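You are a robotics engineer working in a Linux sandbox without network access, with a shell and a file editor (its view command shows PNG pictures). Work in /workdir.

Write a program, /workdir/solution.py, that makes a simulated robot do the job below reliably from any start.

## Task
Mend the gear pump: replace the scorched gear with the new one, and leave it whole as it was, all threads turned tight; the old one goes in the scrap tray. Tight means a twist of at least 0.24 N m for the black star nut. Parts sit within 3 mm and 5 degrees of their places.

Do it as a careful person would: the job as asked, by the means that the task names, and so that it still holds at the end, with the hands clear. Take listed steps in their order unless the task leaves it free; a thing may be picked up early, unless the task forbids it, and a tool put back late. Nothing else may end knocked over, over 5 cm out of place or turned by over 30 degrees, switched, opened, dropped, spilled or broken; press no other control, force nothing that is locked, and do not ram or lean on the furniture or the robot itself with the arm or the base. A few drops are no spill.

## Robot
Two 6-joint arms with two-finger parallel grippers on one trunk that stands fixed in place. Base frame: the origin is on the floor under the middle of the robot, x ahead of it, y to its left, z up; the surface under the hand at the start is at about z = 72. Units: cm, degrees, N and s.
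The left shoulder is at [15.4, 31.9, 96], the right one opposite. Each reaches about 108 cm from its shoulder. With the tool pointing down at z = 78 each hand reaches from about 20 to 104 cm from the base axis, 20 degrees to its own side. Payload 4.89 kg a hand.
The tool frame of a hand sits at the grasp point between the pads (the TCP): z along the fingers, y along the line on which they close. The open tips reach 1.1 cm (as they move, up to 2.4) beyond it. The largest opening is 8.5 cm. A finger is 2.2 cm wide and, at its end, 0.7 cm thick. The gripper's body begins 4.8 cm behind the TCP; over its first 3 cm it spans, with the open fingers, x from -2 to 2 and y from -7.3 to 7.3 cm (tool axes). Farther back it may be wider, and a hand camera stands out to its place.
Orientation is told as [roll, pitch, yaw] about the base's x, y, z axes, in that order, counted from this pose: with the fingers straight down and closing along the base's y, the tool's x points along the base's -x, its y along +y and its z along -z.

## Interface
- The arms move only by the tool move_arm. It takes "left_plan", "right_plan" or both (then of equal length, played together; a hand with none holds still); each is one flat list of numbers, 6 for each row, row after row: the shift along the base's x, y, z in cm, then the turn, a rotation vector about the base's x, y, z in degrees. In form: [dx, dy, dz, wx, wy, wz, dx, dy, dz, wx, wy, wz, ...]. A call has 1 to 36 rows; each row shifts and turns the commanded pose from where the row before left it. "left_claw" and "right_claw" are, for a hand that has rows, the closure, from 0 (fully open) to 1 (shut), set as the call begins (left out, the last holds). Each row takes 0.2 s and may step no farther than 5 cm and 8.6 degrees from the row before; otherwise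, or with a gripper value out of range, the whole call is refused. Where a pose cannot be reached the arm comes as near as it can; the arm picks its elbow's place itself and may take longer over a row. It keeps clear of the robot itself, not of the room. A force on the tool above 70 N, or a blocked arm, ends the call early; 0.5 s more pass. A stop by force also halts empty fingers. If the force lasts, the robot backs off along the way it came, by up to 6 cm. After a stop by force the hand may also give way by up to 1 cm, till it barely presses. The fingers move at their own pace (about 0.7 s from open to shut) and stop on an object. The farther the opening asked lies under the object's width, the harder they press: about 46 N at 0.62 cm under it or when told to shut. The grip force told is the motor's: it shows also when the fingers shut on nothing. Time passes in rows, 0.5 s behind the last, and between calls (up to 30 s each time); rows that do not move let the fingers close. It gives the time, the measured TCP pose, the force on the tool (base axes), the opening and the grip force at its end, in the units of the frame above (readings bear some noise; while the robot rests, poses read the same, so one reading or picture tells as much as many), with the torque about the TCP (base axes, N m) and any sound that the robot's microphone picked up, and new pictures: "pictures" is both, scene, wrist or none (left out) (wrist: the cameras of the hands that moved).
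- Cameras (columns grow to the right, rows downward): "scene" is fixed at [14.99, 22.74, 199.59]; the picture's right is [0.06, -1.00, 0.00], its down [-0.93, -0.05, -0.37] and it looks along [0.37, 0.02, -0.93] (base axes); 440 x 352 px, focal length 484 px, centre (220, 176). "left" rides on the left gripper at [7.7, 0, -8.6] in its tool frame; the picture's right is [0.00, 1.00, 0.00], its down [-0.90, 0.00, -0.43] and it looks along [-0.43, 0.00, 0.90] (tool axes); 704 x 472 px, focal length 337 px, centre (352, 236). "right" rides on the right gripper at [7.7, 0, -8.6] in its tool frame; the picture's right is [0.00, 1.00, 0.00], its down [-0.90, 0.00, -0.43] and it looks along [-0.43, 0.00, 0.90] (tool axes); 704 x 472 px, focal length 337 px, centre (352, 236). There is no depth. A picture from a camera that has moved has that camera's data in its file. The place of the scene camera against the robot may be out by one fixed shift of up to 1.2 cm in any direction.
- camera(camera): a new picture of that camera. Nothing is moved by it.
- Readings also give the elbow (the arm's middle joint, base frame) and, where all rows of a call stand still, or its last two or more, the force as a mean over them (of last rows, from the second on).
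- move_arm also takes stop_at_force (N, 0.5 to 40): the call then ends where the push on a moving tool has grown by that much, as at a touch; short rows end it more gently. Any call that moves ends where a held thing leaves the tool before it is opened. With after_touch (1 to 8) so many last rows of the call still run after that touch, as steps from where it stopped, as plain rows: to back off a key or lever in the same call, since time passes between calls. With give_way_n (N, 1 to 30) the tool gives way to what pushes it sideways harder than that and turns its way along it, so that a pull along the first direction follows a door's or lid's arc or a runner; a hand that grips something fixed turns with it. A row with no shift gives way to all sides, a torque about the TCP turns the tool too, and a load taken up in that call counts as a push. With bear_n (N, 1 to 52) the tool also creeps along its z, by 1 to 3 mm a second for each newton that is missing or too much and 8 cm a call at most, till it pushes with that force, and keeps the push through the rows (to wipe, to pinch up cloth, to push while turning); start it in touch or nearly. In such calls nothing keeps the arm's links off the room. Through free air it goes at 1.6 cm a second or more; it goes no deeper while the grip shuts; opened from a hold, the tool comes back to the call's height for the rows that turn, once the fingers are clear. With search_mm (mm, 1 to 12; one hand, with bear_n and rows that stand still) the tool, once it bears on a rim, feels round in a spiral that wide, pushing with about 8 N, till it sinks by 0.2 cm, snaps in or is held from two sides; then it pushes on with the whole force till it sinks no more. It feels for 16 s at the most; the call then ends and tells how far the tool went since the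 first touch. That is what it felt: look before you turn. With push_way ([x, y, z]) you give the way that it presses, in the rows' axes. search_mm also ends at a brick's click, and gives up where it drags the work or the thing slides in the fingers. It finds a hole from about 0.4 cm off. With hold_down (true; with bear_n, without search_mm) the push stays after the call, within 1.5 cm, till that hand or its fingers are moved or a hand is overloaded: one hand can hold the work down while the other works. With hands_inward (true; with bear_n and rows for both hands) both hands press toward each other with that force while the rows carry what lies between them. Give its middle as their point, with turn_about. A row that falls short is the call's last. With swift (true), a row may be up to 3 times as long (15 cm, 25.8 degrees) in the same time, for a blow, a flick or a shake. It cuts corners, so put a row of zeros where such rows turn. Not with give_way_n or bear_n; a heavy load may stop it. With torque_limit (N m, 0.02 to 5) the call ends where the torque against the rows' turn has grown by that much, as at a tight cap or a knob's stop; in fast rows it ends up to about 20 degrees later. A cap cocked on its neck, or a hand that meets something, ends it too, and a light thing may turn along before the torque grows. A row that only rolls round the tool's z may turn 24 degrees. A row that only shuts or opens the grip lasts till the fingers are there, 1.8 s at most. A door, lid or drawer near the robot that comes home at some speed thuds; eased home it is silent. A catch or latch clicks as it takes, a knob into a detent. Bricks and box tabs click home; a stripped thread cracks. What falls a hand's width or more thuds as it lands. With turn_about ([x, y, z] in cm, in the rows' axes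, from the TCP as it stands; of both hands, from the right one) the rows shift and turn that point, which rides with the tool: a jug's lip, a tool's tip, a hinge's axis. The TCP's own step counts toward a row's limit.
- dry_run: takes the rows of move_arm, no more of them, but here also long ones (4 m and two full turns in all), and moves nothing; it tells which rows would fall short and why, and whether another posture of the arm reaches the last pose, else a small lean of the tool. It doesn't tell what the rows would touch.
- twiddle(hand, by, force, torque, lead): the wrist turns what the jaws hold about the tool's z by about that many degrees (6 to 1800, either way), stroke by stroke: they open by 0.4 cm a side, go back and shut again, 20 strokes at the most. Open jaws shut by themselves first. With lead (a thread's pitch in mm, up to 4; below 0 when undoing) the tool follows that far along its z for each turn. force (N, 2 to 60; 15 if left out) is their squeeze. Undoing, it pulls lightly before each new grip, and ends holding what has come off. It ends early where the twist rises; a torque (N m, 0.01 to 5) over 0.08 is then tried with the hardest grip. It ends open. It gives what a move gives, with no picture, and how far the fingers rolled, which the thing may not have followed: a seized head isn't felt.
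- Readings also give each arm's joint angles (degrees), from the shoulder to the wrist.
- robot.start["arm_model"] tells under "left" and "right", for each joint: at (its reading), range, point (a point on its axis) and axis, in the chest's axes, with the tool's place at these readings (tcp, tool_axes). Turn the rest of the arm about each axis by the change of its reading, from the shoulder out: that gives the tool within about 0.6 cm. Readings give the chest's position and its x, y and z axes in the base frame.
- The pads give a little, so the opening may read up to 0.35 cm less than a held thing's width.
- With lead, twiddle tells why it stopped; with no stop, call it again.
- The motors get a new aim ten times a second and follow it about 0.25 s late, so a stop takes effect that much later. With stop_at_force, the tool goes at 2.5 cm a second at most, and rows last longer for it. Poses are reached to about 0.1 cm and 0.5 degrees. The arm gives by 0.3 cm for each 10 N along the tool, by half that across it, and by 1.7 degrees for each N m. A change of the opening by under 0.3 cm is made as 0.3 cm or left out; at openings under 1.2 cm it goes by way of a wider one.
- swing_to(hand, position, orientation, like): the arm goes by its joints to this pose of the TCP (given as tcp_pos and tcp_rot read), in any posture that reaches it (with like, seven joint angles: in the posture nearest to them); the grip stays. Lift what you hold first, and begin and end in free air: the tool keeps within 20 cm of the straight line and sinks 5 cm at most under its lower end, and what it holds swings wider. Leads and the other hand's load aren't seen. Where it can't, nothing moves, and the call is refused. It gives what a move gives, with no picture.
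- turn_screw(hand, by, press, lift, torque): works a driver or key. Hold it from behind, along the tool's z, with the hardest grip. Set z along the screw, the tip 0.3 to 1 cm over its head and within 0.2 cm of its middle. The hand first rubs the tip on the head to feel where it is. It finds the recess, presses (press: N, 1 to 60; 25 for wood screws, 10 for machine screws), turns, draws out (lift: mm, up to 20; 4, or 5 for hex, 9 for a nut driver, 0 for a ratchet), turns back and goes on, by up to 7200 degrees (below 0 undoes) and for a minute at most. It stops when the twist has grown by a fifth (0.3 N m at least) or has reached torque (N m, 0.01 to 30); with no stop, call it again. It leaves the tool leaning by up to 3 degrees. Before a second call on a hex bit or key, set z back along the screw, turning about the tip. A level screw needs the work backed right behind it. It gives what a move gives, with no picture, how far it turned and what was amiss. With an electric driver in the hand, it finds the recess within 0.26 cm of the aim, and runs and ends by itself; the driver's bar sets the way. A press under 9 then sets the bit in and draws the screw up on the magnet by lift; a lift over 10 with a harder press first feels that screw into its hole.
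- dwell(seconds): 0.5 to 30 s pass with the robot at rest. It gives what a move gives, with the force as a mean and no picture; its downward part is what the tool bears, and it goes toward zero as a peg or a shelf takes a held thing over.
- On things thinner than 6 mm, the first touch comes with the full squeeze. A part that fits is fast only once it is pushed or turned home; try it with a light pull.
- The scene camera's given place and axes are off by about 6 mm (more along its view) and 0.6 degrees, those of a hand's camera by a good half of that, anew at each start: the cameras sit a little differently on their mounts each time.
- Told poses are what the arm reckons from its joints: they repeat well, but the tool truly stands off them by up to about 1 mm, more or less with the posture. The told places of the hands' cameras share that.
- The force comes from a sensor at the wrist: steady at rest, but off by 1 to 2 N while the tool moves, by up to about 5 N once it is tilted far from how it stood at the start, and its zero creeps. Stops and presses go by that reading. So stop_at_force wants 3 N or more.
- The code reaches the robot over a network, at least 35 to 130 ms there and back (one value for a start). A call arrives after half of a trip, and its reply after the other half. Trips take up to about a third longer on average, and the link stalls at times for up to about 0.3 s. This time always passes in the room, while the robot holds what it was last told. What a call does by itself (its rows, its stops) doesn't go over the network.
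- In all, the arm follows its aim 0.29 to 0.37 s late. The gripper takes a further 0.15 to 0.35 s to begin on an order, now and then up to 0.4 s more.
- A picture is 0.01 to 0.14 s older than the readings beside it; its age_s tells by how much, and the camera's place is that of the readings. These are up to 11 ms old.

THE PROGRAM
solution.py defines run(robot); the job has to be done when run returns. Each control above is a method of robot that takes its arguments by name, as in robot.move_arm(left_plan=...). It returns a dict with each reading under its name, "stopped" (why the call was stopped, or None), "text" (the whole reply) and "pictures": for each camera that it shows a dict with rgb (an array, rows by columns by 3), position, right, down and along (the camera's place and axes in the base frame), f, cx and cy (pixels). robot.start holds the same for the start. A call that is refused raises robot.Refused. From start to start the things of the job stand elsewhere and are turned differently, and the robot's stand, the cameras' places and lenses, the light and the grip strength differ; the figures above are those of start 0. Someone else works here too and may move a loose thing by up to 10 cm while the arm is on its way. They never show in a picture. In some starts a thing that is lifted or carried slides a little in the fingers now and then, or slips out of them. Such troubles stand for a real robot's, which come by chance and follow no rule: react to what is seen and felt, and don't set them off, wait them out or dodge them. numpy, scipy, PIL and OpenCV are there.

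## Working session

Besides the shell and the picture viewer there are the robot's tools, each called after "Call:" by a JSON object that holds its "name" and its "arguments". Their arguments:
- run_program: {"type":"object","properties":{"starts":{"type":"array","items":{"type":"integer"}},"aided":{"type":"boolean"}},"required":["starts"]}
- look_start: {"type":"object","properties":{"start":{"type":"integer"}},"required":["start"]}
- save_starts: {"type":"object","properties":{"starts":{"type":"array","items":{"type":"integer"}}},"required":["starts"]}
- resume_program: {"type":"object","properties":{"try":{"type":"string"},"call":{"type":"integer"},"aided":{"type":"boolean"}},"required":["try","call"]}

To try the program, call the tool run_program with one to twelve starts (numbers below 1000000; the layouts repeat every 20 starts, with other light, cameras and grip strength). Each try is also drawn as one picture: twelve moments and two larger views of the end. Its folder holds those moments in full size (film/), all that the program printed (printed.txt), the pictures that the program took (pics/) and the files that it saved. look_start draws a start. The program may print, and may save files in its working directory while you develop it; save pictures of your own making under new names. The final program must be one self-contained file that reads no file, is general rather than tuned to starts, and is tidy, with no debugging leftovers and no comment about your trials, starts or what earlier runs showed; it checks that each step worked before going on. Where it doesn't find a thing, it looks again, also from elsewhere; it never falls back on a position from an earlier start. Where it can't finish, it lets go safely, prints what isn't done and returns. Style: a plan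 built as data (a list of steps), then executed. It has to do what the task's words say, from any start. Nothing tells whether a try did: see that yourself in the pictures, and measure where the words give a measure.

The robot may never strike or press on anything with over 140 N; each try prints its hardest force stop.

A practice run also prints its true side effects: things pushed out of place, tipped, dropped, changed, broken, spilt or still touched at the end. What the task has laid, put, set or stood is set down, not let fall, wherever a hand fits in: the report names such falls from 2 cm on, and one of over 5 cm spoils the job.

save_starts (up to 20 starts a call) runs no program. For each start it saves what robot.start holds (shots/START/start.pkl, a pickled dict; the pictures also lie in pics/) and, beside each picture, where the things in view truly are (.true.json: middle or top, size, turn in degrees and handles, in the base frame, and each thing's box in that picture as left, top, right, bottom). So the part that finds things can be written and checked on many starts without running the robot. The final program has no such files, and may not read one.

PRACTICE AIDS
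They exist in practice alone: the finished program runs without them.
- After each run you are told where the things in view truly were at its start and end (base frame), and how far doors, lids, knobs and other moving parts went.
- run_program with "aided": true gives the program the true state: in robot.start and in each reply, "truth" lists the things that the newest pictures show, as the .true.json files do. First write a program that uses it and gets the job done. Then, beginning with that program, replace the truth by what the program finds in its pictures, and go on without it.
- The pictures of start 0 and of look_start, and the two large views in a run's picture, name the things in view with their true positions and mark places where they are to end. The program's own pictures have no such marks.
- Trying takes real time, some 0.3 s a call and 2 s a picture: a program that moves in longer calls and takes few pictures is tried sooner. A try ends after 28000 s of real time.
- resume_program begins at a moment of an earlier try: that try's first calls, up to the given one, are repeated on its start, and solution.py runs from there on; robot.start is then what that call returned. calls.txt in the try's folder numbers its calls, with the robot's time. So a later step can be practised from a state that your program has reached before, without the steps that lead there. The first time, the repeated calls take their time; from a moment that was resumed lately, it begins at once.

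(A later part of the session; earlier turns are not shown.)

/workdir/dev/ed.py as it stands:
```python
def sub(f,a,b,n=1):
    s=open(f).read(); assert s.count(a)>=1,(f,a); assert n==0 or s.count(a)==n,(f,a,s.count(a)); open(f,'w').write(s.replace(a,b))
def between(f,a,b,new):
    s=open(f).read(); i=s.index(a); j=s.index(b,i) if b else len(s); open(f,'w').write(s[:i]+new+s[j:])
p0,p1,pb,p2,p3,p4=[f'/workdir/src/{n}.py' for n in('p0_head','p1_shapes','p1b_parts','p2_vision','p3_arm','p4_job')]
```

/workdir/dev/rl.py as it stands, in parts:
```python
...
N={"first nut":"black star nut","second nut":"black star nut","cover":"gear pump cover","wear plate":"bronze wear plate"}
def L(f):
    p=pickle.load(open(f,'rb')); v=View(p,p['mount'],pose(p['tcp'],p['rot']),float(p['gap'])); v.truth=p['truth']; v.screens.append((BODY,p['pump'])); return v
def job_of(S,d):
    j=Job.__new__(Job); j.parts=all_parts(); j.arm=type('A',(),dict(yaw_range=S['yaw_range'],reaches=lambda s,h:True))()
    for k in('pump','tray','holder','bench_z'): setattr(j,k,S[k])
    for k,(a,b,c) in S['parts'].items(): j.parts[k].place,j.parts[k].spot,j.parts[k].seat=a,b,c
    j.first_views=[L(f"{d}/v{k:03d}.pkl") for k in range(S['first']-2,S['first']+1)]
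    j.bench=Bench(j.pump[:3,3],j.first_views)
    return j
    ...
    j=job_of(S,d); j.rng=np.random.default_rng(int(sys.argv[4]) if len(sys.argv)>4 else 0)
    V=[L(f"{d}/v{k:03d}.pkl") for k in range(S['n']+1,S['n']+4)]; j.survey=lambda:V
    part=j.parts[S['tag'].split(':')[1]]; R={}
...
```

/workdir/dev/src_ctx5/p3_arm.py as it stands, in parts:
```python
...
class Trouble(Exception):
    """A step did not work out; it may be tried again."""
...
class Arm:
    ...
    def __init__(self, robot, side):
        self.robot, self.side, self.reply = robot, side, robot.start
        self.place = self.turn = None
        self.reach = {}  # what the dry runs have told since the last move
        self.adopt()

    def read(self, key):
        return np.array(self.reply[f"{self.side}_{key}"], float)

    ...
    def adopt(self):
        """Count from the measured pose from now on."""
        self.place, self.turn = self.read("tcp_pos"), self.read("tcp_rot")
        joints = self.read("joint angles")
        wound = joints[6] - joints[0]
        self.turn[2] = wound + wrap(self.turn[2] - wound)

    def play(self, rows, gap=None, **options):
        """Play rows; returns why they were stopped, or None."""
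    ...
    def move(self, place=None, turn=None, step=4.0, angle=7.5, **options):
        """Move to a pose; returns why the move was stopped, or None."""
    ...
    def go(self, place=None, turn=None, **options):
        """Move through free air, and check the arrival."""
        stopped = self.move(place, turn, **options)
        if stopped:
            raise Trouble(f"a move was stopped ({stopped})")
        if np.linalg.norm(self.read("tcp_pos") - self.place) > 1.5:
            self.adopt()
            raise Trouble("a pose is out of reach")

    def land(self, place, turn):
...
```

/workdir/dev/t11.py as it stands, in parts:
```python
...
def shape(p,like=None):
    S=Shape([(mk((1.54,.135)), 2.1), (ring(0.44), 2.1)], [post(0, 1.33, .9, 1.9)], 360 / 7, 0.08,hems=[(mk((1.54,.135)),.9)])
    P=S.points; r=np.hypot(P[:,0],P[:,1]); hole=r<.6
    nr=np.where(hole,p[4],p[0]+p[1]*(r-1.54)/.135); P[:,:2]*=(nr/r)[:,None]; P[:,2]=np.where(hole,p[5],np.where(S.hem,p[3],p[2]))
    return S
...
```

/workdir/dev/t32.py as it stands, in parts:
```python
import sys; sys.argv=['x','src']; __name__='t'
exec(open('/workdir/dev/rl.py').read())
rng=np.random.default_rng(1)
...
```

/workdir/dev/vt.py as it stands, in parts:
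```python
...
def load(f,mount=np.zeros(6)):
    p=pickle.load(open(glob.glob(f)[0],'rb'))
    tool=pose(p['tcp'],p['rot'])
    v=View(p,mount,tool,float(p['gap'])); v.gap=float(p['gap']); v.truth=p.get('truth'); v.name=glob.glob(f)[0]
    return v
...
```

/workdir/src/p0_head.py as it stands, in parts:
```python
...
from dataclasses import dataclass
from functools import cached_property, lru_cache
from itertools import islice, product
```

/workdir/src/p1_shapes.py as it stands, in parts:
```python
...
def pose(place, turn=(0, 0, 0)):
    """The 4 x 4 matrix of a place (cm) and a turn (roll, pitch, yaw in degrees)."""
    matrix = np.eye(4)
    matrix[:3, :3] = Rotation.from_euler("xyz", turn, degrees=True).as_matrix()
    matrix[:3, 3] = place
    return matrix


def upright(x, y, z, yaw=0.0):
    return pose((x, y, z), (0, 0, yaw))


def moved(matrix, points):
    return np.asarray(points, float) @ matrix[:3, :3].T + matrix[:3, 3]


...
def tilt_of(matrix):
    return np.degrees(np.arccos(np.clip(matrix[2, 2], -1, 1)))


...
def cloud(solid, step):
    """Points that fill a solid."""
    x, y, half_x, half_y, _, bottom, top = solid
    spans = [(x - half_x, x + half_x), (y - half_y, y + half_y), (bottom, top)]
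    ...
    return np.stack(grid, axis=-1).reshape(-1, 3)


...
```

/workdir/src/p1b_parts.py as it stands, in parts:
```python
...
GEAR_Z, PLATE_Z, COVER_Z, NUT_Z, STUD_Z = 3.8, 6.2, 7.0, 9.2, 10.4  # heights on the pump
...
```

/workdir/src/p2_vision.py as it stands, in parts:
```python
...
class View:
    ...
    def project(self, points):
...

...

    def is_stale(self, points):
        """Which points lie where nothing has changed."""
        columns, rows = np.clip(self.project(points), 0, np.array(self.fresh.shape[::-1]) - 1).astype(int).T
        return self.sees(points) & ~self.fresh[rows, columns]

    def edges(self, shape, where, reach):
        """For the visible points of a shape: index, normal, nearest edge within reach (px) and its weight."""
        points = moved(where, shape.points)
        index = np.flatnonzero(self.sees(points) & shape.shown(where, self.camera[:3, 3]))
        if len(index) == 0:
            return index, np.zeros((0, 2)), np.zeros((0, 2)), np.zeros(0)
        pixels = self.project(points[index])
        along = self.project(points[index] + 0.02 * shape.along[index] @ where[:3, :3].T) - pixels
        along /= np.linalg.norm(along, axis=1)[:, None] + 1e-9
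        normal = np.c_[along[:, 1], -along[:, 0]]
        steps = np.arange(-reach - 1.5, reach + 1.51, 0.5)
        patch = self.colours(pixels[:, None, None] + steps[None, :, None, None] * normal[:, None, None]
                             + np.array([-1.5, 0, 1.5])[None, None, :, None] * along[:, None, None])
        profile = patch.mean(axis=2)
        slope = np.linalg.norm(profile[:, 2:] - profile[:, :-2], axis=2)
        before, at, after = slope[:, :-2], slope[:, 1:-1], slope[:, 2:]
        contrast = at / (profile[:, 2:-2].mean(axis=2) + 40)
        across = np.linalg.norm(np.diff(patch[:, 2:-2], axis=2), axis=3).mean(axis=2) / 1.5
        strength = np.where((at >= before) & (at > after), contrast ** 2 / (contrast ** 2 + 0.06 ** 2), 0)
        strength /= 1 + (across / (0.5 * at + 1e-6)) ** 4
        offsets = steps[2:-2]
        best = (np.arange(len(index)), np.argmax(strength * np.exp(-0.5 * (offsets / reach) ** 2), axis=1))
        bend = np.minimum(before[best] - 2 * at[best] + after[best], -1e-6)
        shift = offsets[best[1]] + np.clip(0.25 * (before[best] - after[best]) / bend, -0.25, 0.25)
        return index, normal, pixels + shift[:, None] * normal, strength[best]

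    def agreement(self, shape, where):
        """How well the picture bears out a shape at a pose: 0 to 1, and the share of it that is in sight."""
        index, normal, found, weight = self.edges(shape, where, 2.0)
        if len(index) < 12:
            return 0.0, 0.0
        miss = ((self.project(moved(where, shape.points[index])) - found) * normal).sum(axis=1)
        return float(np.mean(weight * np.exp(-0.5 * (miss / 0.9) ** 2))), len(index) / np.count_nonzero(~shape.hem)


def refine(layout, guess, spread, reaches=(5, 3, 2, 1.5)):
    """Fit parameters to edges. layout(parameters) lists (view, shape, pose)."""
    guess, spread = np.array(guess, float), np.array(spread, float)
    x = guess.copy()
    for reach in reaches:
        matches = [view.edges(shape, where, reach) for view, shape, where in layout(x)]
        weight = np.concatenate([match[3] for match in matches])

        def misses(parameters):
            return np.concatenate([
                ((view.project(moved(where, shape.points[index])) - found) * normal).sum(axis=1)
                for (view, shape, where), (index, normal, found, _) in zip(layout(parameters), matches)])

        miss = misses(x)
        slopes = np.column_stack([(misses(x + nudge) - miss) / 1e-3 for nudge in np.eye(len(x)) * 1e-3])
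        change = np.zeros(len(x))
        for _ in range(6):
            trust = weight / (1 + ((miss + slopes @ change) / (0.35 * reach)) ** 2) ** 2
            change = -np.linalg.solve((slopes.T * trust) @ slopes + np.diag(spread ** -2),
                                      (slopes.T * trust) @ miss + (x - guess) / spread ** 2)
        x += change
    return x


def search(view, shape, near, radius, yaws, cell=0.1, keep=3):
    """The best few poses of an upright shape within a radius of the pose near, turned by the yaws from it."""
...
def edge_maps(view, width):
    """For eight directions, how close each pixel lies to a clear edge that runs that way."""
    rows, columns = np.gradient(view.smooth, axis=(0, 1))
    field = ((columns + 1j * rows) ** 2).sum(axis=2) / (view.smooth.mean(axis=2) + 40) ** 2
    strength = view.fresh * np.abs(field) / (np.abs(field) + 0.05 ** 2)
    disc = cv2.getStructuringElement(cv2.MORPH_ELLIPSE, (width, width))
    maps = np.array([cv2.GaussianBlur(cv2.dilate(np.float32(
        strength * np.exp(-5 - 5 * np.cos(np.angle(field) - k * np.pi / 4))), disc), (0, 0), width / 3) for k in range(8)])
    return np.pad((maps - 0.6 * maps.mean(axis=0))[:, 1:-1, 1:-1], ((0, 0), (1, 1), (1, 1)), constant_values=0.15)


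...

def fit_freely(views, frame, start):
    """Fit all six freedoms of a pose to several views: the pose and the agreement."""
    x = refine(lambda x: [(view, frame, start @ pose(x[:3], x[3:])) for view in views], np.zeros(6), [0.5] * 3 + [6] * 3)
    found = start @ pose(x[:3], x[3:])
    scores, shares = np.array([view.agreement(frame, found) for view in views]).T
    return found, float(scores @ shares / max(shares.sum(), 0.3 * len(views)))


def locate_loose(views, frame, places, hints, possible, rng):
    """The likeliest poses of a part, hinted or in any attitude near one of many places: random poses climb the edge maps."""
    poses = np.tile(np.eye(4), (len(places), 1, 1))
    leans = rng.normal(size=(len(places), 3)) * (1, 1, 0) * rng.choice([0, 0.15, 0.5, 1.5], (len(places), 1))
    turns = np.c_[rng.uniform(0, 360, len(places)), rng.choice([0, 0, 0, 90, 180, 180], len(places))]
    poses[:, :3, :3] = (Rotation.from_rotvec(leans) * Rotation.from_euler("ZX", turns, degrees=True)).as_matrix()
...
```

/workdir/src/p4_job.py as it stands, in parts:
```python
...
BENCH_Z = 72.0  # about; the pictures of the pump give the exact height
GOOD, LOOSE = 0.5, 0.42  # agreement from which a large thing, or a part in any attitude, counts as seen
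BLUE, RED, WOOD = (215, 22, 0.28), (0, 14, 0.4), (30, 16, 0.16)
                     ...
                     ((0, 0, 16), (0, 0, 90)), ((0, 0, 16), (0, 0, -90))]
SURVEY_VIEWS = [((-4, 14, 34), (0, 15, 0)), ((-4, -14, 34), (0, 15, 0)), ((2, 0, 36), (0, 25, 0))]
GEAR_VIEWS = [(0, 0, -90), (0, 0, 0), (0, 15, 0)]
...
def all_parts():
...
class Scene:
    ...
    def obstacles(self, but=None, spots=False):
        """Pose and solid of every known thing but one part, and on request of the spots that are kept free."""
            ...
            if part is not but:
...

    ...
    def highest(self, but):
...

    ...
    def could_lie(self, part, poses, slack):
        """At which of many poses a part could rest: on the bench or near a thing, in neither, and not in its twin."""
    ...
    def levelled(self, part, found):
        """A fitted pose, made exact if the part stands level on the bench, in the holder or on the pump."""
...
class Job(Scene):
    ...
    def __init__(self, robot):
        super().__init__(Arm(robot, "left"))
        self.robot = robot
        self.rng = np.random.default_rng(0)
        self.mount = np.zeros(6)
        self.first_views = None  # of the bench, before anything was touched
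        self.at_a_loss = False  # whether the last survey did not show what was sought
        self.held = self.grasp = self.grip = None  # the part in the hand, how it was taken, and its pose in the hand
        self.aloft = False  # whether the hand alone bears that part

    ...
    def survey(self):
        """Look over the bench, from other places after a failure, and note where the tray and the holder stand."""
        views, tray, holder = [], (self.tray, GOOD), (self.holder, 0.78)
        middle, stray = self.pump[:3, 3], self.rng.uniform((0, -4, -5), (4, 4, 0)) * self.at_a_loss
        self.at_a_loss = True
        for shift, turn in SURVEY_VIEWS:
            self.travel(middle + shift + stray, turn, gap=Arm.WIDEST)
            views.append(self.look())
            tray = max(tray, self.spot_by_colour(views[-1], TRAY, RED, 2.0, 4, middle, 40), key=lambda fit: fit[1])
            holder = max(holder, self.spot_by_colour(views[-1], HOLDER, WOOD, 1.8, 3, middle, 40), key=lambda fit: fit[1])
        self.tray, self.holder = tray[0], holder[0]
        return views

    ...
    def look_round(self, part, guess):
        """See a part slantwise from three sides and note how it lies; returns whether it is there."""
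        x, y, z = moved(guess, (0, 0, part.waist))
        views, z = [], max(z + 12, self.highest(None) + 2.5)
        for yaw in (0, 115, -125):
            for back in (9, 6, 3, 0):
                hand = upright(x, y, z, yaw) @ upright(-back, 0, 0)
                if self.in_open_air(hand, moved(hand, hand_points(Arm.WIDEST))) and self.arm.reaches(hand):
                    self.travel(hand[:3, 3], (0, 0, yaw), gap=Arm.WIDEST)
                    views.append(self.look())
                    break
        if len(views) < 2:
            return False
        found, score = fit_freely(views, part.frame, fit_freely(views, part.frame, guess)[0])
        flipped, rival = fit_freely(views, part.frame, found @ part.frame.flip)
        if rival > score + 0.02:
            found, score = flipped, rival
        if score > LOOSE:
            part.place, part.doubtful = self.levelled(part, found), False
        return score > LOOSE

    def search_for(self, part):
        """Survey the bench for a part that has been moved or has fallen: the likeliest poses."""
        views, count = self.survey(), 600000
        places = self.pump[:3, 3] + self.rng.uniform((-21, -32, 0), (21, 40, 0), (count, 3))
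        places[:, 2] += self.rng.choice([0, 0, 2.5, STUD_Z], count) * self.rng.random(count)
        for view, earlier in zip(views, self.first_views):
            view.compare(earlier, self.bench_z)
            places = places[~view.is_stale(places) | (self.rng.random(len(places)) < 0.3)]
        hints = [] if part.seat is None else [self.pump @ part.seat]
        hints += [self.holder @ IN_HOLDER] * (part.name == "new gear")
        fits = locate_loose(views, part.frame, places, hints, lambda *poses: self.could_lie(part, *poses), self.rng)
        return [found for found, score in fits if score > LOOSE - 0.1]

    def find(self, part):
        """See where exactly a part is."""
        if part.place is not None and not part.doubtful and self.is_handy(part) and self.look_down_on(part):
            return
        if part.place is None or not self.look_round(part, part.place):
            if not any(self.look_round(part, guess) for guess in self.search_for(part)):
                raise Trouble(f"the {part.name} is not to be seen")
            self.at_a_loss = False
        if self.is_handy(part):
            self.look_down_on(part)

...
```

```bash
cd /workdir
cat > /tmp/e.py <<'E'
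exec(open('/workdir/dev/ed.py').read())
sub(p3,'''        self.reach = {}
        if gap is not None:''','''        self.reach = {}
        rows = np.diff(np.round(np.cumsum(rows, axis=0), 2), axis=0, prepend=0)  # the robot counts in hundredths
        if gap is not None:''')
sub(p3,'''        if np.linalg.norm(self.read("tcp_pos") - self.place) > 1.5:
            self.adopt()
            raise Trouble("a pose is out of reach")
''','''        off = self.read("tcp_pos") - self.place
        if np.linalg.norm(off) > 1.5:
            self.adopt()
            raise Trouble("a pose is out of reach")
        if np.linalg.norm(off[:2]) > 0.3:
            goal, self.place = self.place, self.place + off * (1, 1, 0)
            self.move(goal, stop_at_force=12)
''')
# fingers count neither for nor against a pose
sub(p2,'''    def is_stale(self, points):''','''    def fingers(self):
        """Which pixels the fingers cover."""
        mask = np.zeros(self.rgb.shape[:2], np.uint8)
        for solid in self.screens[0][0]:
            cv2.fillConvexPoly(mask, cv2.convexHull(np.int32(self.project(moved(self.hand, cloud(solid, 99))))), 1)
        return mask > 0

    def is_stale(self, points):''')
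sub(p2,'''    return np.pad((maps - 0.6 * maps.mean(axis=0))[:, 1:-1, 1:-1], ((0, 0), (1, 1), (1, 1)), constant_values=0.15)''',
'''    unseen = np.pad(view.fingers()[1:-1, 1:-1], 1, constant_values=True)
    return np.where(unseen, np.float32(0.15), maps - 0.6 * maps.mean(axis=0))''')
sub(p4,'''SURVEY_VIEWS = [((-4, 14, 34), (0, 15, 0)), ((-4, -14, 34), (0, 15, 0)), ((2, 0, 36), (0, 25, 0))]''',
'''SURVEY_VIEWS = [((-4, 14, 34), (0, 15, 0)), ((-4, -14, 34), (0, 15, 0)), ((2, 0, 36), (0, 25, 0)),
                ((14, -7, 34), (0, 22, 0)), ((14, 11, 34), (0, 22, 0))]''')
between(p4,'        found, score = fit_freely(views, part.frame, fit_freely(views, part.frame, guess)[0])','    def search_for',
'''        places = self.places_round(middle, (-4, -4), (4, 4), 30000)
        fits = locate_loose(views, part.frame, places, [guess], partial(self.could_lie, part), self.rng)
        if not fits or fits[0][1] < LOOSE:
            return False
        flipped = [fits[0][0] @ part.frame.flip @ upright(0, 0, 0, part.shape.period * k / 4) for k in range(1 if part.flat else 4)]
        found, _ = max([fits[0], *(fit_freely(views, part.frame, start) for start in flipped)], key=lambda fit: fit[1])
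        part.place, part.doubtful = self.levelled(part, found), False
        return True

    def places_round(self, middle, low, high, count):
        """Random places between two corners, counted from a middle: on the bench, or on something that stands there."""
        heights = self.bench_z + self.rng.choice([0, 0, 2.5, STUD_Z], count) * self.rng.random(count)
        return np.c_[middle[:2] + self.rng.uniform(low, high, (count, 2)), heights]

''')
sub(p4,'''        x, y, z = moved(guess, (0, 0, part.waist))
        views, z = [], max(z + 12, self.highest(None) + 2.5)
''','''        middle = moved(guess, (0, 0, part.waist))
        views, z = [], max(middle[2] + 12, self.highest(None) + 2.5)
''')
sub(p4,'hand = upright(x, y, z, yaw) @ upright(-back, 0, 0)','hand = upright(*middle[:2], z, yaw) @ upright(-back, 0, 0)')
sub(p4,'''        views, count = self.survey(), 600000
        places = self.pump[:3, 3] + self.rng.uniform((-21, -32, 0), (21, 40, 0), (count, 3))
        places[:, 2] += self.rng.choice([0, 0, 2.5, STUD_Z], count) * self.rng.random(count)
''','''        views, places = self.survey(), self.places_round(self.pump[:3, 3], (-21, -32), (21, 40), 600000)
''')
sub(p4,'(self.rng.random(len(places)) < 0.3)]','(self.rng.random(len(places)) < 0.45)]')
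sub(p4,'lambda *poses: self.could_lie(part, *poses)','partial(self.could_lie, part)')
sub(p0,'cached_property, lru_cache','cached_property, lru_cache, partial')
sub(p4,'''        self.at_a_loss = True
        for shift''','''        self.at_a_loss = not self.at_a_loss
        for shift''')
sub(p4,'''                raise Trouble(f"the {part.name} is not to be seen")
            self.at_a_loss = False
''','''                raise Trouble(f"the {part.name} is not to be seen")
        self.at_a_loss = False
''')
sub(p4,'self.at_a_loss = False  # whether the last survey did not show what was sought','self.at_a_loss = False  # whether the last survey, from the usual places, did not show what was sought')
sub('/workdir/dev/rl.py',"range(S['first']-2,S['first']+1)","range(7,S['first']+1)")
sub('/workdir/dev/rl.py',"range(S['n']+1,S['n']+4)","range(S['n']+1,S['n']+1+len(j.first_views))")
E
python /tmp/e.py; cat > dev/rr.py <<'E'
"""replay look_round calls: python dev/rr.py 'glob' [filter]"""
import sys,re; G=sys.argv[1:]; sys.argv=['x','src']; __name__='t'
exec(open('/workdir/dev/rl.py').read())
for d in sorted(glob.glob('/workdir/runs/'+G[0])):
    lines=open(d+'/log.txt').read().split('\n'); snaps=sorted(glob.glob(d+'/s*.pk'))
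    for i,l in enumerate(lines):
        m=re.search(r'> look_round\( (.*?) <\[(.*?)\] \[(.*?)\]>',l)
        if not m or (len(G)>1 and G[1] not in l): continue
        pics=[]
        for l2 in lines[i+1:]:
            if 'look_round' in l2: break
            if 'PIC' in l2: pics.append(l2.split()[1])
        if len(pics)<2: continue
        S=[pickle.load(open(f,'rb')) for f in snaps]; S=min(S,key=lambda s:abs(s['n']-int(pics[0][1:])))
        j=job_of(S,d); j.rng=np.random.default_rng(0); V=[L(f'{d}/{p}.pkl') for p in pics]; it=iter(V)
        part=j.parts[m[1]]; guess=pose(np.array(m[2].split(),float),np.array(m[3].split(),float))
        T=[t for v in V for t in v.truth if t['name']==N.get(part.name,part.name) and 'centre' in t]; c=moved(guess,(0,0,part.size[2]/2))
        T=min(T,key=lambda t:np.linalg.norm(t['centre']-c)) if T else dict(centre=np.zeros(3),tilt=0)
        n=[0]
        def reaches(h): n[0]+=1; return n[0]<=len(V)
        j.arm.reaches=reaches; j.in_open_air=lambda *a:True; j.travel=lambda *a,**k:0; j.look=lambda:next(it); R={}
        _l=globals().setdefault('_l0',locate_loose)
        def locate_loose(*a): R['r']=_l(*a); return R['r']
        t=time.time(); ok=j.look_round(part,guess)
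        print(d[14:],pics[0],part.name,f"guess off {np.linalg.norm(T['centre']-c):.1f} was {'True' in l2}",'->',ok,[round(f[1],2) for f in R['r']],f"err {np.linalg.norm(T['centre']-moved(part.place,(0,0,part.size[2]/2))):.2f} tilt {tilt_of(part.place):.0f}/{T['tilt']} axis {part.place[:2,2]}" if ok else '',f"{time.time()-t:.0f}s",flush=True)
E
export OMP_NUM_THREADS=1; timeout 560 python dev/rr.py '026_start4[01]' > /tmp/a.txt 2>&1 & (timeout 560 python dev/rr.py '024_start3[456]'; ) ; wait; cat /tmp/a.txt
```

```text
024_start34 v032 cover guess off 16.1 was False -> True [0.44, 0.31, 0.01] err 15.48 tilt 72/65 axis [1. 0.] 9s
024_start34 v038 cover guess off 0.2 was True -> True [0.73, 0.73, 0.32, 0.29] err 0.12 tilt 65/65 axis [-0.2  0.9] 8s
024_start34 v047 cover guess off 21.4 was False -> False [0.42, 0.32, 0.29, 0.01]  9s
024_start34 v053 cover guess off 0.2 was True -> True [0.81, 0.81] err 0.19 tilt 18/19 axis [-0.3  0.1] 7s
024_start34 v062 cover guess off 11.1 was False -> False [0.34, 0.3, 0.3, 0.02]  8s
024_start34 v068 cover guess off 0.2 was True -> True [0.85, 0.85, 0.27, 0.21] err 0.10 tilt 0/0 axis [0. 0.] 8s
024_start34 v079 cover guess off 21.9 was False -> False [0.36, 0.32, 0.23, 0.01]  7s
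024_start34 v085 cover guess off 0.1 was True -> True [0.82, 0.82, 0.28, 0.26] err 0.11 tilt 4/4 axis [-0.1 -0. ] 8s
024_start34 v098 wear plate guess off 6.7 was False -> True [0.88, 0.44, 0.41, 0.02] err 0.22 tilt 4/4 axis [-0.  -0.1] 7s
024_start34 v104 wear plate guess off 0.2 was True -> True [0.9, 0.9, 0.45, 0.37] err 0.21 tilt 4/4 axis [-0.  -0.1] 7s
024_start34 v113 wear plate guess off 13.6 was False -> False [0.23, 0.21, 0.2, 0.01]  6s
024_start34 v119 wear plate guess off 0.1 was True -> True [0.94, 0.94, 0.37, 0.36] err 0.10 tilt 15/15 axis [-0.2 -0.2] 7s
024_start34 v128 wear plate guess off 13.4 was False -> False [0.29, 0.26, 0.26, 0.01]  7s
024_start34 v134 wear plate guess off 0.2 was True -> True [0.89, 0.89, 0.2] err 0.17 tilt 16/16 axis [-0.3 -0. ] 6s
024_start34 v140 wear plate guess off 0.3 was True -> True [0.94, 0.94, 0.38] err 0.14 tilt 18/18 axis [-0.2 -0.2] 6s
024_start34 v149 wear plate guess off 14.9 was False -> False [0.3, 0.22, 0.21, 0.01]  5s
024_start34 v155 wear plate guess off 0.2 was True -> True [0.87, 0.87, 0.37, 0.32] err 0.17 tilt 14/14 axis [-0.2 -0. ] 7s
024_start35 v025 second nut guess off 0.1 was True -> True [0.73, 0.73, 0.32, 0.3] err 0.06 tilt 179/180 axis [-0.  0.] 6s
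024_start35 v028 second nut guess off 0.1 was True -> True [0.75, 0.74, 0.32] err 0.05 tilt 179/180 axis [-0.  0.] 5s
024_start35 v031 second nut guess off 0.0 was True -> True [0.74, 0.73, 0.32] err 0.07 tilt 179/180 axis [0. 0.] 5s
024_start35 v034 second nut guess off 0.0 was True -> True [0.74, 0.74, 0.33, 0.17] err 0.07 tilt 179/180 axis [-0.  0.] 6s
024_start35 v037 second nut guess off 0.0 was True -> True [0.76, 0.76, 0.32] err 0.08 tilt 179/180 axis [-0.  0.] 5s
024_start35 v041 second nut guess off 104.4 was True -> True [0.75, 0.74, 0.37, 0.35] err 104.24 tilt 179/0 axis [0. 0.] 5s
024_start35 v045 second nut guess off 0.4 was True -> True [0.77, 0.42, 0.36] err 0.05 tilt 179/180 axis [-0.  0.] 5s
024_start36 v035 cover guess off 0.1 was True -> True [0.57, 0.57] err 0.07 tilt 90/90 axis [-0.5  0.9] 6s
024_start36 v039 cover guess off 0.3 was False -> True [0.5, 0.46, 0.22, 0.18] err 0.55 tilt 89/90 axis [1. 0.] 8s
024_start36 v045 cover guess off 0.3 was False -> True [0.52, 0.48, 0.27, 0.25] err 0.55 tilt 89/90 axis [1. 0.] 8s
024_start36 v051 cover guess off 30.6 was False -> False [0.32, 0.28, 0.28, 0.1]  9s
024_start36 v054 cover guess off 0.3 was False -> True [0.53, 0.49, 0.23, 0.22] err 0.54 tilt 89/90 axis [1. 0.] 8s
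024_start36 v060 cover guess off 0.3 was False -> True [0.53, 0.49, 0.25, 0.19] err 0.54 tilt 89/90 axis [1. 0.] 7s
024_start36 v066 cover guess off 32.4 was False -> False [0.39, 0.38, 0.37, 0.06]  7s
024_start36 v069 cover guess off 0.3 was False -> True [0.52, 0.49, 0.28, 0.16] err 0.56 tilt 89/90 axis [1. 0.] 8s
026_start40 v019 first nut guess off 0.7 was False -> True [0.63, 0.27] err 0.17 tilt 89/90 axis [-0. -1.] 5s
026_start40 v025 first nut guess off 15.2 was False -> True [0.42, 0.1] err 16.32 tilt 72/90 axis [-0.9  0. ] 4s
026_start40 v028 first nut guess off 0.9 was False -> True [0.65, 0.13] err 0.18 tilt 90/90 axis [-0. -1.] 4s
026_start40 v031 first nut guess off 0.7 was False -> True [0.64, 0.26] err 0.18 tilt 91/90 axis [-0. -1.] 4s
026_start40 v037 first nut guess off 7.7 was False -> True [0.43, 0.39, 0.18, 0.06] err 10.88 tilt 61/0 axis [ 0.9 -0.1] 6s
026_start40 v040 first nut guess off 3.2 was False -> True [0.59, 0.52, 0.45, 0.09] err 10.94 tilt 90/0 axis [1. 0.] 5s
026_start40 v043 first nut guess off 11.0 was False -> False [0.3, 0.25, 0.23, 0.1]  5s
026_start40 v046 first nut guess off 0.7 was False -> True [0.64, 0.25] err 0.17 tilt 90/90 axis [-0. -1.] 5s
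026_start40 v052 first nut guess off 11.3 was False -> True [0.51, 0.12] err 12.08 tilt 50/0 axis [0.8 0. ] 4s
026_start40 v055 first nut guess off 6.6 was False -> True [0.47, 0.44, 0.41, 0.1] err 12.79 tilt 55/0 axis [ 0.8 -0. ] 5s
026_start40 v058 first nut guess off 0.7 was False -> True [0.63, 0.3] err 0.18 tilt 90/90 axis [-0. -1.] 3s
026_start40 v060 first nut guess off 0.7 was False -> True [0.64, 0.25] err 0.19 tilt 90/90 axis [-0. -1.] 4s
026_start40 v066 first nut guess off 10.5 was False -> True [0.52, 0.47, 0.14] err 11.24 tilt 127/0 axis [-0.8 -0. ] 5s
026_start40 v069 first nut guess off 5.0 was False -> False [0.4, 0.38, 0.08]  4s
026_start40 v072 first nut guess off 5.4 was False -> True [0.46, 0.37, 0.12, 0.08] err 10.23 tilt 61/0 axis [0.9 0.1] 5s
026_start40 v075 first nut guess off 0.7 was True -> True [0.65, 0.27] err 0.21 tilt 90/90 axis [-0. -1.] 5s
026_start40 v082 first nut guess off 0.1 was True -> True [0.76, 0.75] err 0.05 tilt 0/0 axis [0. 0.] 5s
026_start40 v100 cover guess off 0.2 was True -> True [0.67, 0.67, 0.25, 0.23] err 0.13 tilt 90/90 axis [-0. -1.] 9s
026_start40 v103 cover guess off 0.1 was True -> True [0.67, 0.67, 0.27, 0.21] err 0.11 tilt 90/90 axis [-0. -1.] 8s
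026_start40 v106 cover guess off 0.1 was True -> True [0.65, 0.65, 0.28, 0.28] err 0.11 tilt 90/90 axis [-0. -1.] 8s
026_start40 v109 cover guess off 0.1 was True -> True [0.66, 0.66, 0.25, 0.23] err 0.13 tilt 90/90 axis [-0. -1.] 9s
026_start40 v112 cover guess off 0.1 was True -> True [0.65, 0.65, 0.32, 0.29] err 0.12 tilt 90/90 axis [ 0. -1.] 8s
026_start40 v115 cover guess off 0.1 was True -> True [0.65, 0.65, 0.3, 0.26] err 0.09 tilt 90/90 axis [ 0. -1.] 9s
026_start41 v021 first nut guess off 0.1 was True -> True [0.48, 0.47, 0.3] err 0.19 tilt 89/90 axis [ 0. -1.] 5s
026_start41 v024 first nut guess off 0.2 was True -> True [0.48, 0.48] err 0.18 tilt 90/90 axis [-0. -1.] 5s
026_start41 v027 first nut guess off 0.2 was True -> True [0.48, 0.48] err 0.21 tilt 90/90 axis [-0. -1.] 4s
026_start41 v030 first nut guess off 0.2 was True -> True [0.46, 0.45, 0.31] err 0.20 tilt 90/90 axis [-0. -1.] 5s
026_start41 v033 first nut guess off 0.2 was True -> True [0.48, 0.48] err 0.18 tilt 89/90 axis [-0. -1.] 5s
026_start41 v036 first nut guess off 0.2 was True -> True [0.48, 0.48] err 0.18 tilt 90/90 axis [-0. -1.] 4s
```

```bash
cd /workdir && python - <<'E'
s=open('dev/rr.py').read()
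s=s.replace("        print(d[14:],pics[0]","""        TT=[t for v in V for t in v.truth if t['name']==N.get(part.name,part.name) and 'centre' in t]
        with open('/tmp/fits_%s.pk'%G[0].replace('*','').replace('[','').replace(']',''),'ab') as fh:
            for f,s in R['r']: pickle.dump((part.name,[f'{d}/{p}.pkl' for p in pics],f,s,min([np.linalg.norm(t['centre']-moved(f,(0,0,part.size[2]/2))) for t in TT],default=99)),fh)
        print(d[14:],pics[0]""")
open('dev/rr.py','w').write(s)
E
rm -f /tmp/fits_*; export OMP_NUM_THREADS=1; (timeout 570 python dev/rr.py '026_start4[0-3]' > /tmp/a.txt 2>&1; timeout 200 python dev/rr.py '025_start3[89]' > /tmp/c.txt 2>&1 ) & (timeout 570 python dev/rr.py '024_start3[3456]' > /tmp/b.txt;  timeout 200 python dev/rr.py '025_start37' > /tmp/d.txt 2>&1) ; wait; cat /tmp/c.txt /tmp/d.txt | cut -c1-150
```

```text
Still running in the background as job /tmp/bash_jobs.1000/c32f55a1025c (pid 6148).
```

```bash
cd /workdir && cat > dev/t35.py <<'E'
import sys; sys.argv=['x','src']; __name__='t'
exec(open('/workdir/dev/rl.py').read())
np.set_printoptions(precision=2)
D=[]
for f in glob.glob('/tmp/fits_*.pk'):
    fh=open(f,'rb')
    while 1:
        try: D.append(pickle.load(fh))
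        except EOFError: break
P=all_parts(); L=lru_cache(12)(L); R=[]
for name,files,f,s,err in D:
    if s<.33 or 'start33' in files[0] and err>50: continue
    fr=P[name].frame; cells=[]; pv=[]
    for v in map(L,files):
        idx,n,found,w=v.edges(fr,f,2.0)
        if len(idx)<12: continue
        px=v.project(moved(f,fr.points[idx])); miss=((px-found)*n).sum(1); a=w*np.exp(-.5*(miss/.9)**2)
        ln=np.linalg.norm(v.project(moved(f,fr.points[idx]+.02*fr.along[idx]))-px,axis=1)
        b=(np.arctan2(n[:,1],n[:,0])%np.pi//(np.pi/4)).astype(int)
        cells+=[(a[b==k].mean(),(b==k).sum()) for k in range(4) if (b==k).sum()>5]; pv.append(a.mean())
    c=np.array(cells); wt=np.minimum(c[:,1],20)
    R.append((name.split()[-1],err<1.0,s,min(pv),np.exp(np.average(np.log(c[:,0]+.02),weights=wt)),np.average(c[:,0],weights=wt),files[0][14:-4]))
pickle.dump(R,open('/tmp/R.pk','wb'))
for name in ('nut','gear','cover','plate'):
  for k,lab in ((2,'mean'),(3,'minview'),(4,'geo'),(5,'bal')):
    t=sorted(r[k] for r in R if r[0]==name and r[1]); f=sorted((r[k] for r in R if r[0]==name and not r[1]),reverse=True)
    print(name,lab,'true',len(t),np.array(t[:14:2]),'false',len(f),np.array(f[:8]))
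E
sleep 120; cat /tmp/bash_jobs.1000/c32f55a1025c/rc; cat /tmp/c.txt /tmp/d.txt | cut -c1-140
```

```text
0
025_start38 v015 new gear guess off 0.1 was True -> True [0.64, 0.63] err 0.08 tilt 0/0 axis [0. 0.] 9s
025_start38 v024 new gear guess off 1.9 was True -> True [0.58, 0.51] err 0.09 tilt 33/32 axis [ 0.5 -0.2] 9s
025_start38 v028 new gear guess off 0.2 was True -> True [0.63, 0.63] err 0.07 tilt 0/0 axis [0. 0.] 9s
025_start38 v037 new gear guess off 3.2 was False -> True [0.55, 0.1] err 0.11 tilt 32/32 axis [0.1 0.5] 9s
025_start38 v043 new gear guess off 10.8 was False -> True [0.56, 0.27, 0.12] err 0.13 tilt 33/32 axis [0.1 0.5] 10s
025_start38 v049 new gear guess off 9.7 was False -> False [0.26, 0.24, 0.19, 0.07]  10s
025_start38 v055 new gear guess off 28.0 was False -> False [0.2, 0.16, 0.08]  8s
025_start38 v061 new gear guess off 16.7 was False -> False [0.35, 0.3, 0.22, 0.07]  10s
025_start38 v067 new gear guess off 8.5 was False -> True [0.54, 0.27, 0.09] err 0.10 tilt 32/32 axis [0.1 0.5] 11s
025_start39 v015 new gear guess off 2.0 was True -> True [0.56, 0.5] err 0.18 tilt 32/32 axis [ 0.5 -0.3] 9s
025_start39 v021 new gear guess off 1.4 was False -> True [0.45, 0.16] err 0.16 tilt 91/90 axis [-0.6  0.8] 9s
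025_start39 v027 new gear guess off 8.7 was False -> True [0.46, 0.08] err 0.16 tilt 91/90 axis [-0.6  0.8] 9s
025_start39 v033 new gear guess off 9.5 was False -> True [0.45, 0.28, 0.1] err 0.19 tilt 90/90 axis [-0.6  0.8] 11s
025_start39 v039 new gear guess off 9.4 was False -> True [0.46, 0.28, 0.22, 0.06] err 0.17 tilt 90/90 axis [-0.6  0.8] 11s
025_start37 v021 new gear guess off 11.3 was False -> False [0.22, 0.1]  8s
025_start37 v027 new gear guess off 11.1 was False -> False [0.22, 0.1]  7s
025_start37 v033 new gear guess off 12.0 was False -> False [0.25, 0.22, 0.05]  9s
025_start37 v039 new gear guess off 12.6 was False -> False [0.27, 0.22, 0.05]  9s
```

```bash
cd /workdir && python dev/t35.py
```

```text
nut mean true 45 [0.45 0.47 0.48 0.48 0.48 0.48 0.52] false 16 [0.59 0.52 0.52 0.51 0.47 0.47 0.46 0.45]
nut minview true 45 [0.39 0.39 0.4  0.4  0.4  0.41 0.48] false 16 [0.56 0.56 0.26 0.25 0.24 0.21 0.21 0.18]
nut geo true 45 [0.44 0.45 0.46 0.46 0.46 0.47 0.52] false 16 [0.27 0.25 0.25 0.24 0.23 0.22 0.22 0.21]
nut bal true 45 [0.43 0.45 0.45 0.46 0.46 0.46 0.51] false 16 [0.44 0.42 0.37 0.36 0.36 0.35 0.35 0.35]
gear mean true 13 [0.45 0.46 0.54 0.56 0.58 0.63 0.64] false 3 [0.51 0.5  0.35]
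gear minview true 13 [0.44 0.45 0.48 0.51 0.53 0.59 0.61] false 3 [0.44 0.42 0.02]
gear geo true 13 [0.43 0.43 0.49 0.54 0.56 0.64 0.65] false 3 [0.47 0.47 0.11]
gear bal true 13 [0.42 0.42 0.48 0.53 0.55 0.63 0.63] false 3 [0.47 0.46 0.18]
cover mean true 22 [0.65 0.65 0.65 0.66 0.67 0.67 0.73] false 4 [0.44 0.42 0.36 0.34]
cover minview true 22 [0.59 0.61 0.61 0.61 0.62 0.64 0.64] false 4 [0.33 0.32 0.18 0.16]
cover geo true 22 [0.57 0.58 0.59 0.61 0.62 0.63 0.68] false 4 [0.34 0.29 0.16 0.15]
cover bal true 22 [0.58 0.61 0.61 0.62 0.63 0.63 0.67] false 4 [0.37 0.36 0.25 0.21]
plate mean true 11 [0.87 0.88 0.89 0.9  0.94 0.94] false 8 [0.45 0.44 0.41 0.38 0.37 0.37 0.37 0.36]
plate minview true 11 [0.83 0.84 0.84 0.89 0.9  0.94] false 8 [0.29 0.25 0.22 0.21 0.17 0.16 0.14 0.1 ]
plate geo true 11 [0.88 0.88 0.89 0.9  0.94 0.95] false 8 [0.23 0.19 0.18 0.17 0.16 0.14 0.13 0.12]
plate bal true 11 [0.86 0.87 0.87 0.89 0.93 0.93] false 8 [0.29 0.27 0.26 0.25 0.24 0.23 0.23 0.23]
```

```bash
cd /workdir && cat > /tmp/e.py <<'E'
exec(open('/workdir/dev/ed.py').read())
between(p2,'    def agreement(self','def refine',
'''    def matches(self, shape, where):
        """For the visible points of a shape: the normal, and how well an edge falls on the point, from 0 to 1."""
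        index, normal, found, weight = self.edges(shape, where, 2.0)
        miss = ((self.project(moved(where, shape.points[index])) - found) * normal).sum(axis=1)
        return normal, weight * np.exp(-0.5 * (miss / 0.9) ** 2)

    def agreement(self, shape, where):
        """How well the picture bears out a shape at a pose: 0 to 1, and the share of it that is in sight."""
        _, match = self.matches(shape, where)
        return (float(match.mean()), len(match) / np.count_nonzero(~shape.hem)) if len(match) > 11 else (0.0, 0.0)


''')
between(p2,'def fit_freely','def locate_loose',
'''def fit_freely(views, frame, start):
    """Fit all six freedoms of a pose: the pose and its support, which takes edges in every view and direction."""
    x = refine(lambda x: [(view, frame, start @ pose(x[:3], x[3:])) for view in views], np.zeros(6), [0.5] * 3 + [6] * 3)
    found, groups = start @ pose(x[:3], x[3:]), []
    for view in views:
        normal, match = view.matches(frame, found)
        ways = np.arctan2(*normal.T) % np.pi // (np.pi / 4)
        groups += [(match[ways == k].mean(), min((ways == k).sum(), 20)) for k in range(4) if (ways == k).sum() > 5]
    means, weights = np.transpose([*groups, (0.1, max(0, 100 - sum(weight for _, weight in groups)))])
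    return found, float(np.exp(np.average(np.log(means + 0.02), weights=weights)))


''')
between(p2,'    def is_stale','    def edges',
'''    def is_stale(self, points):
        """Which points lie in sight where nothing has changed."""
        stale = np.pad(~(self.fresh | self.fingers())[1:-1, 1:-1], 1)
        columns, rows = np.clip(self.project(points), 0, np.array(stale.shape[::-1]) - 1).astype(int).T
        return stale[rows, columns]

''')
sub(p4,'GOOD, LOOSE = 0.5, 0.42 ','GOOD, LOOSE = 0.5, 0.35 ')
sub(p4,'score > LOOSE - 0.1]','score > LOOSE - 0.13]')
sub(p4,'''        places = self.places_round(middle, (-4, -4), (4, 4), 30000)
        fits = locate_loose(views, part.frame, places, [guess], partial(self.could_lie, part), self.rng)
''','''        fits = self.make_out(part, views, self.places_round(middle, (-4, -4), (4, 4), 30000), [guess])
''')
sub(p4,'''        fits = locate_loose(views, part.frame, places, hints, partial(self.could_lie, part), self.rng)
        return [found for found, score in fits if''','''        return [found for found, score in self.make_out(part, views, places, hints) if''')
sub(p4,'''    def places_round(self''','''    def make_out(self, part, views, places, hints):
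        """The likeliest poses of a part among the things that are known, each with its support."""
        for view in views:
            view.screens[1:] = [([solid], where) for where, solid in self.obstacles(part) if solid[6] - solid[5] > 1]
        return locate_loose(views, part.frame, places, hints, partial(self.could_lie, part), self.rng)

    def places_round(self''')
E
python /tmp/e.py; rm -f /tmp/fits_*; export OMP_NUM_THREADS=1; (timeout 570 python dev/rr.py '026_start40' nut > /tmp/a.txt 2>&1;  timeout 300 python dev/rl.py src '026_start40' >> /tmp/a.txt 2>&1 ) & (timeout 570 python dev/rr.py '024_start36' > /tmp/b.txt;  timeout 200 python dev/rr.py '025_start39' >> /tmp/b.txt 2>&1;  timeout 300 python dev/rl.py src '024_start36' >> /tmp/b.txt 2>&1) ; wait; cat /tmp/a.txt /tmp/b.txt | cut -c1-150
```

```text
026_start40 v019 first nut guess off 0.7 was False -> True [0.63, 0.22] err 0.17 tilt 90/90 axis [-0. -1.] 8s
026_start40 v025 first nut guess off 15.2 was False -> False [0.15, 0.09]  6s
026_start40 v028 first nut guess off 0.9 was False -> True [0.65, 0.13] err 0.18 tilt 90/90 axis [-0. -1.] 8s
026_start40 v031 first nut guess off 0.7 was False -> True [0.65, 0.24] err 0.18 tilt 91/90 axis [-0. -1.] 8s
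026_start40 v037 first nut guess off 7.7 was False -> True [0.42, 0.23, 0.18, 0.07] err 14.76 tilt 69/0 axis [-0.9 -0. ] 10s
026_start40 v040 first nut guess off 3.2 was False -> False [0.27, 0.24, 0.21, 0.09]  7s
026_start40 v043 first nut guess off 11.0 was False -> False [0.14, 0.14, 0.14, 0.11]  9s
026_start40 v046 first nut guess off 0.7 was False -> True [0.64, 0.22] err 0.17 tilt 90/90 axis [-0. -1.] 8s
026_start40 v052 first nut guess off 11.3 was False -> False [0.3, 0.13]  6s
026_start40 v055 first nut guess off 6.6 was False -> False [0.23, 0.14, 0.11, 0.1]  8s
026_start40 v058 first nut guess off 0.7 was False -> True [0.62, 0.24] err 0.18 tilt 90/90 axis [-0. -1.] 5s
026_start40 v060 first nut guess off 0.7 was False -> True [0.64, 0.22] err 0.19 tilt 90/90 axis [-0. -1.] 8s
026_start40 v066 first nut guess off 10.5 was False -> False [0.26, 0.25, 0.17]  7s
026_start40 v069 first nut guess off 5.0 was False -> False [0.22, 0.21, 0.09]  6s
026_start40 v072 first nut guess off 5.4 was False -> False [0.23, 0.21, 0.12, 0.07]  8s
026_start40 v075 first nut guess off 0.7 was True -> True [0.65, 0.23] err 0.20 tilt 91/90 axis [-0. -1.] 8s
026_start40 v082 first nut guess off 0.1 was True -> True [0.77, 0.76] err 0.05 tilt 0/0 axis [0. 0.] 8s
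026_start40/s02.pk first nut OK  s0.56 err0.4 tilt 91/90 [13.4  5.9  1.8] [(15.7, 0.11)] 9s
026_start40/s03.pk first nut BAD s0.29 err5.8 tilt 101/0 [-0.  -4.7 10.4] [(4.3, 0.29), (11.3, 0.17), (9.3, 0.08)] 8s
026_start40/s04.pk first nut BAD s0.44 err11.4 tilt 94/0 [-0.  -4.7 10.4] [(5.4, 0.28), (26.8, 0.21), (9.4, 0.12)] 13s
026_start40/s05.pk first nut BAD s0.44 err11.2 tilt 94/0 [-0.  -4.7 10.4] [(6.5, 0.4), (6.1, 0.39), (9.3, 0.12)] 11s
026_start40/s07.pk first nut OK  s0.77 err0.1 tilt 1/0 [13.7  6.6  1.1] [(17.5, 0.4), (20.1, 0.28), (16.6, 0.11)] 11s
024_start36 v035 cover guess off 0.1 was True -> True [0.37, 0.37] err 0.07 tilt 90/90 axis [-0.5  0.9] 11s
024_start36 v039 cover guess off 0.3 was False -> True [0.48, 0.45, 0.13, 0.1] err 0.44 tilt 90/90 axis [1. 0.] 15s
024_start36 v045 cover guess off 0.3 was False -> True [0.49, 0.47, 0.13, 0.09] err 0.55 tilt 89/90 axis [1. 0.] 14s
024_start36 v051 cover guess off 30.6 was False -> False [0.19, 0.15, 0.14, 0.06]  14s
024_start36 v054 cover guess off 0.3 was False -> True [0.49, 0.47, 0.13, 0.08] err 0.54 tilt 89/90 axis [1. 0.] 13s
024_start36 v060 cover guess off 0.3 was False -> True [0.47, 0.46, 0.15, 0.08] err 0.54 tilt 89/90 axis [1. 0.] 13s
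024_start36 v066 cover guess off 32.4 was False -> False [0.18, 0.13, 0.12, 0.04]  13s
024_start36 v069 cover guess off 0.3 was False -> True [0.5, 0.47, 0.13, 0.09] err 0.46 tilt 90/90 axis [1. 0.] 14s
025_start39 v015 new gear guess off 2.0 was True -> True [0.56, 0.47] err 0.18 tilt 32/32 axis [ 0.5 -0.3] 17s
025_start39 v021 new gear guess off 1.4 was False -> True [0.43, 0.15] err 0.16 tilt 91/90 axis [-0.6  0.8] 17s
025_start39 v027 new gear guess off 8.7 was False -> True [0.44, 0.09] err 0.16 tilt 91/90 axis [-0.6  0.8] 18s
025_start39 v033 new gear guess off 9.5 was False -> True [0.43, 0.12, 0.1] err 0.18 tilt 91/90 axis [-0.6  0.8] 22s
025_start39 v039 new gear guess off 9.4 was False -> True [0.43, 0.16, 0.11, 0.07] err 0.19 tilt 90/90 axis [-0.6  0.8] 23s
025_start39 v045 new gear guess off 9.9 was False -> True [0.41, 0.07] err 0.15 tilt 91/90 axis [-0.6  0.8] 17s
024_start36/s01.pk cover OK  s0.37 err0.1 tilt 90/90 [-2.  13.3  2.7] [(11.0, 0.18), (11.4, 0.16)] 29s
024_start36/s03.pk cover BAD s0.30 err18.6 tilt 84/90 [-4.2 21.7  5.9] [(12.9, 0.2), (42.1, 0.17)] 24s
024_start36/s04.pk cover BAD s0.25 err18.8 tilt 62/90 [-4.2 21.7  5.9] [(22.4, 0.2), (21.1, 0.18), (29.3, 0.13)] 22s
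024_start36/s05.pk cover OK  s0.38 err0.2 tilt 90/90 [-4.2 21.7  5.9] [(22.3, 0.17), (13.1, 0.14)] 19s
024_start36/s06.pk cover OK  s0.39 err0.5 tilt 90/90 [-4.2 21.7  5.9] [(22.1, 0.27), (22.2, 0.2), (21.7, 0.15)] 16s
Traceback (most recent call last):
  File "/workdir/dev/rl.py", line 21, in <module>
    V=[L(f"{d}/v{k:03d}.pkl") for k in range(S['n']+1,S['n']+1+len(j.first_views))]; j.survey=lambda:V
       ~^^^^^^^^^^^^^^^^^^^^^
  File "/workdir/dev/rl.py", line 8, in L
    p=pickle.load(open(f,'rb')); v=View(p,p['mount'],pose(p['tcp'],p['rot']),float(p['gap'])); v.truth=p['truth']; v.screens.append((BODY,p['pump']));
                  ~~~~^^^^^^^^
FileNotFoundError: [Errno 2] No such file or directory: '/workdir/runs/024_start36/v075.pkl'
```

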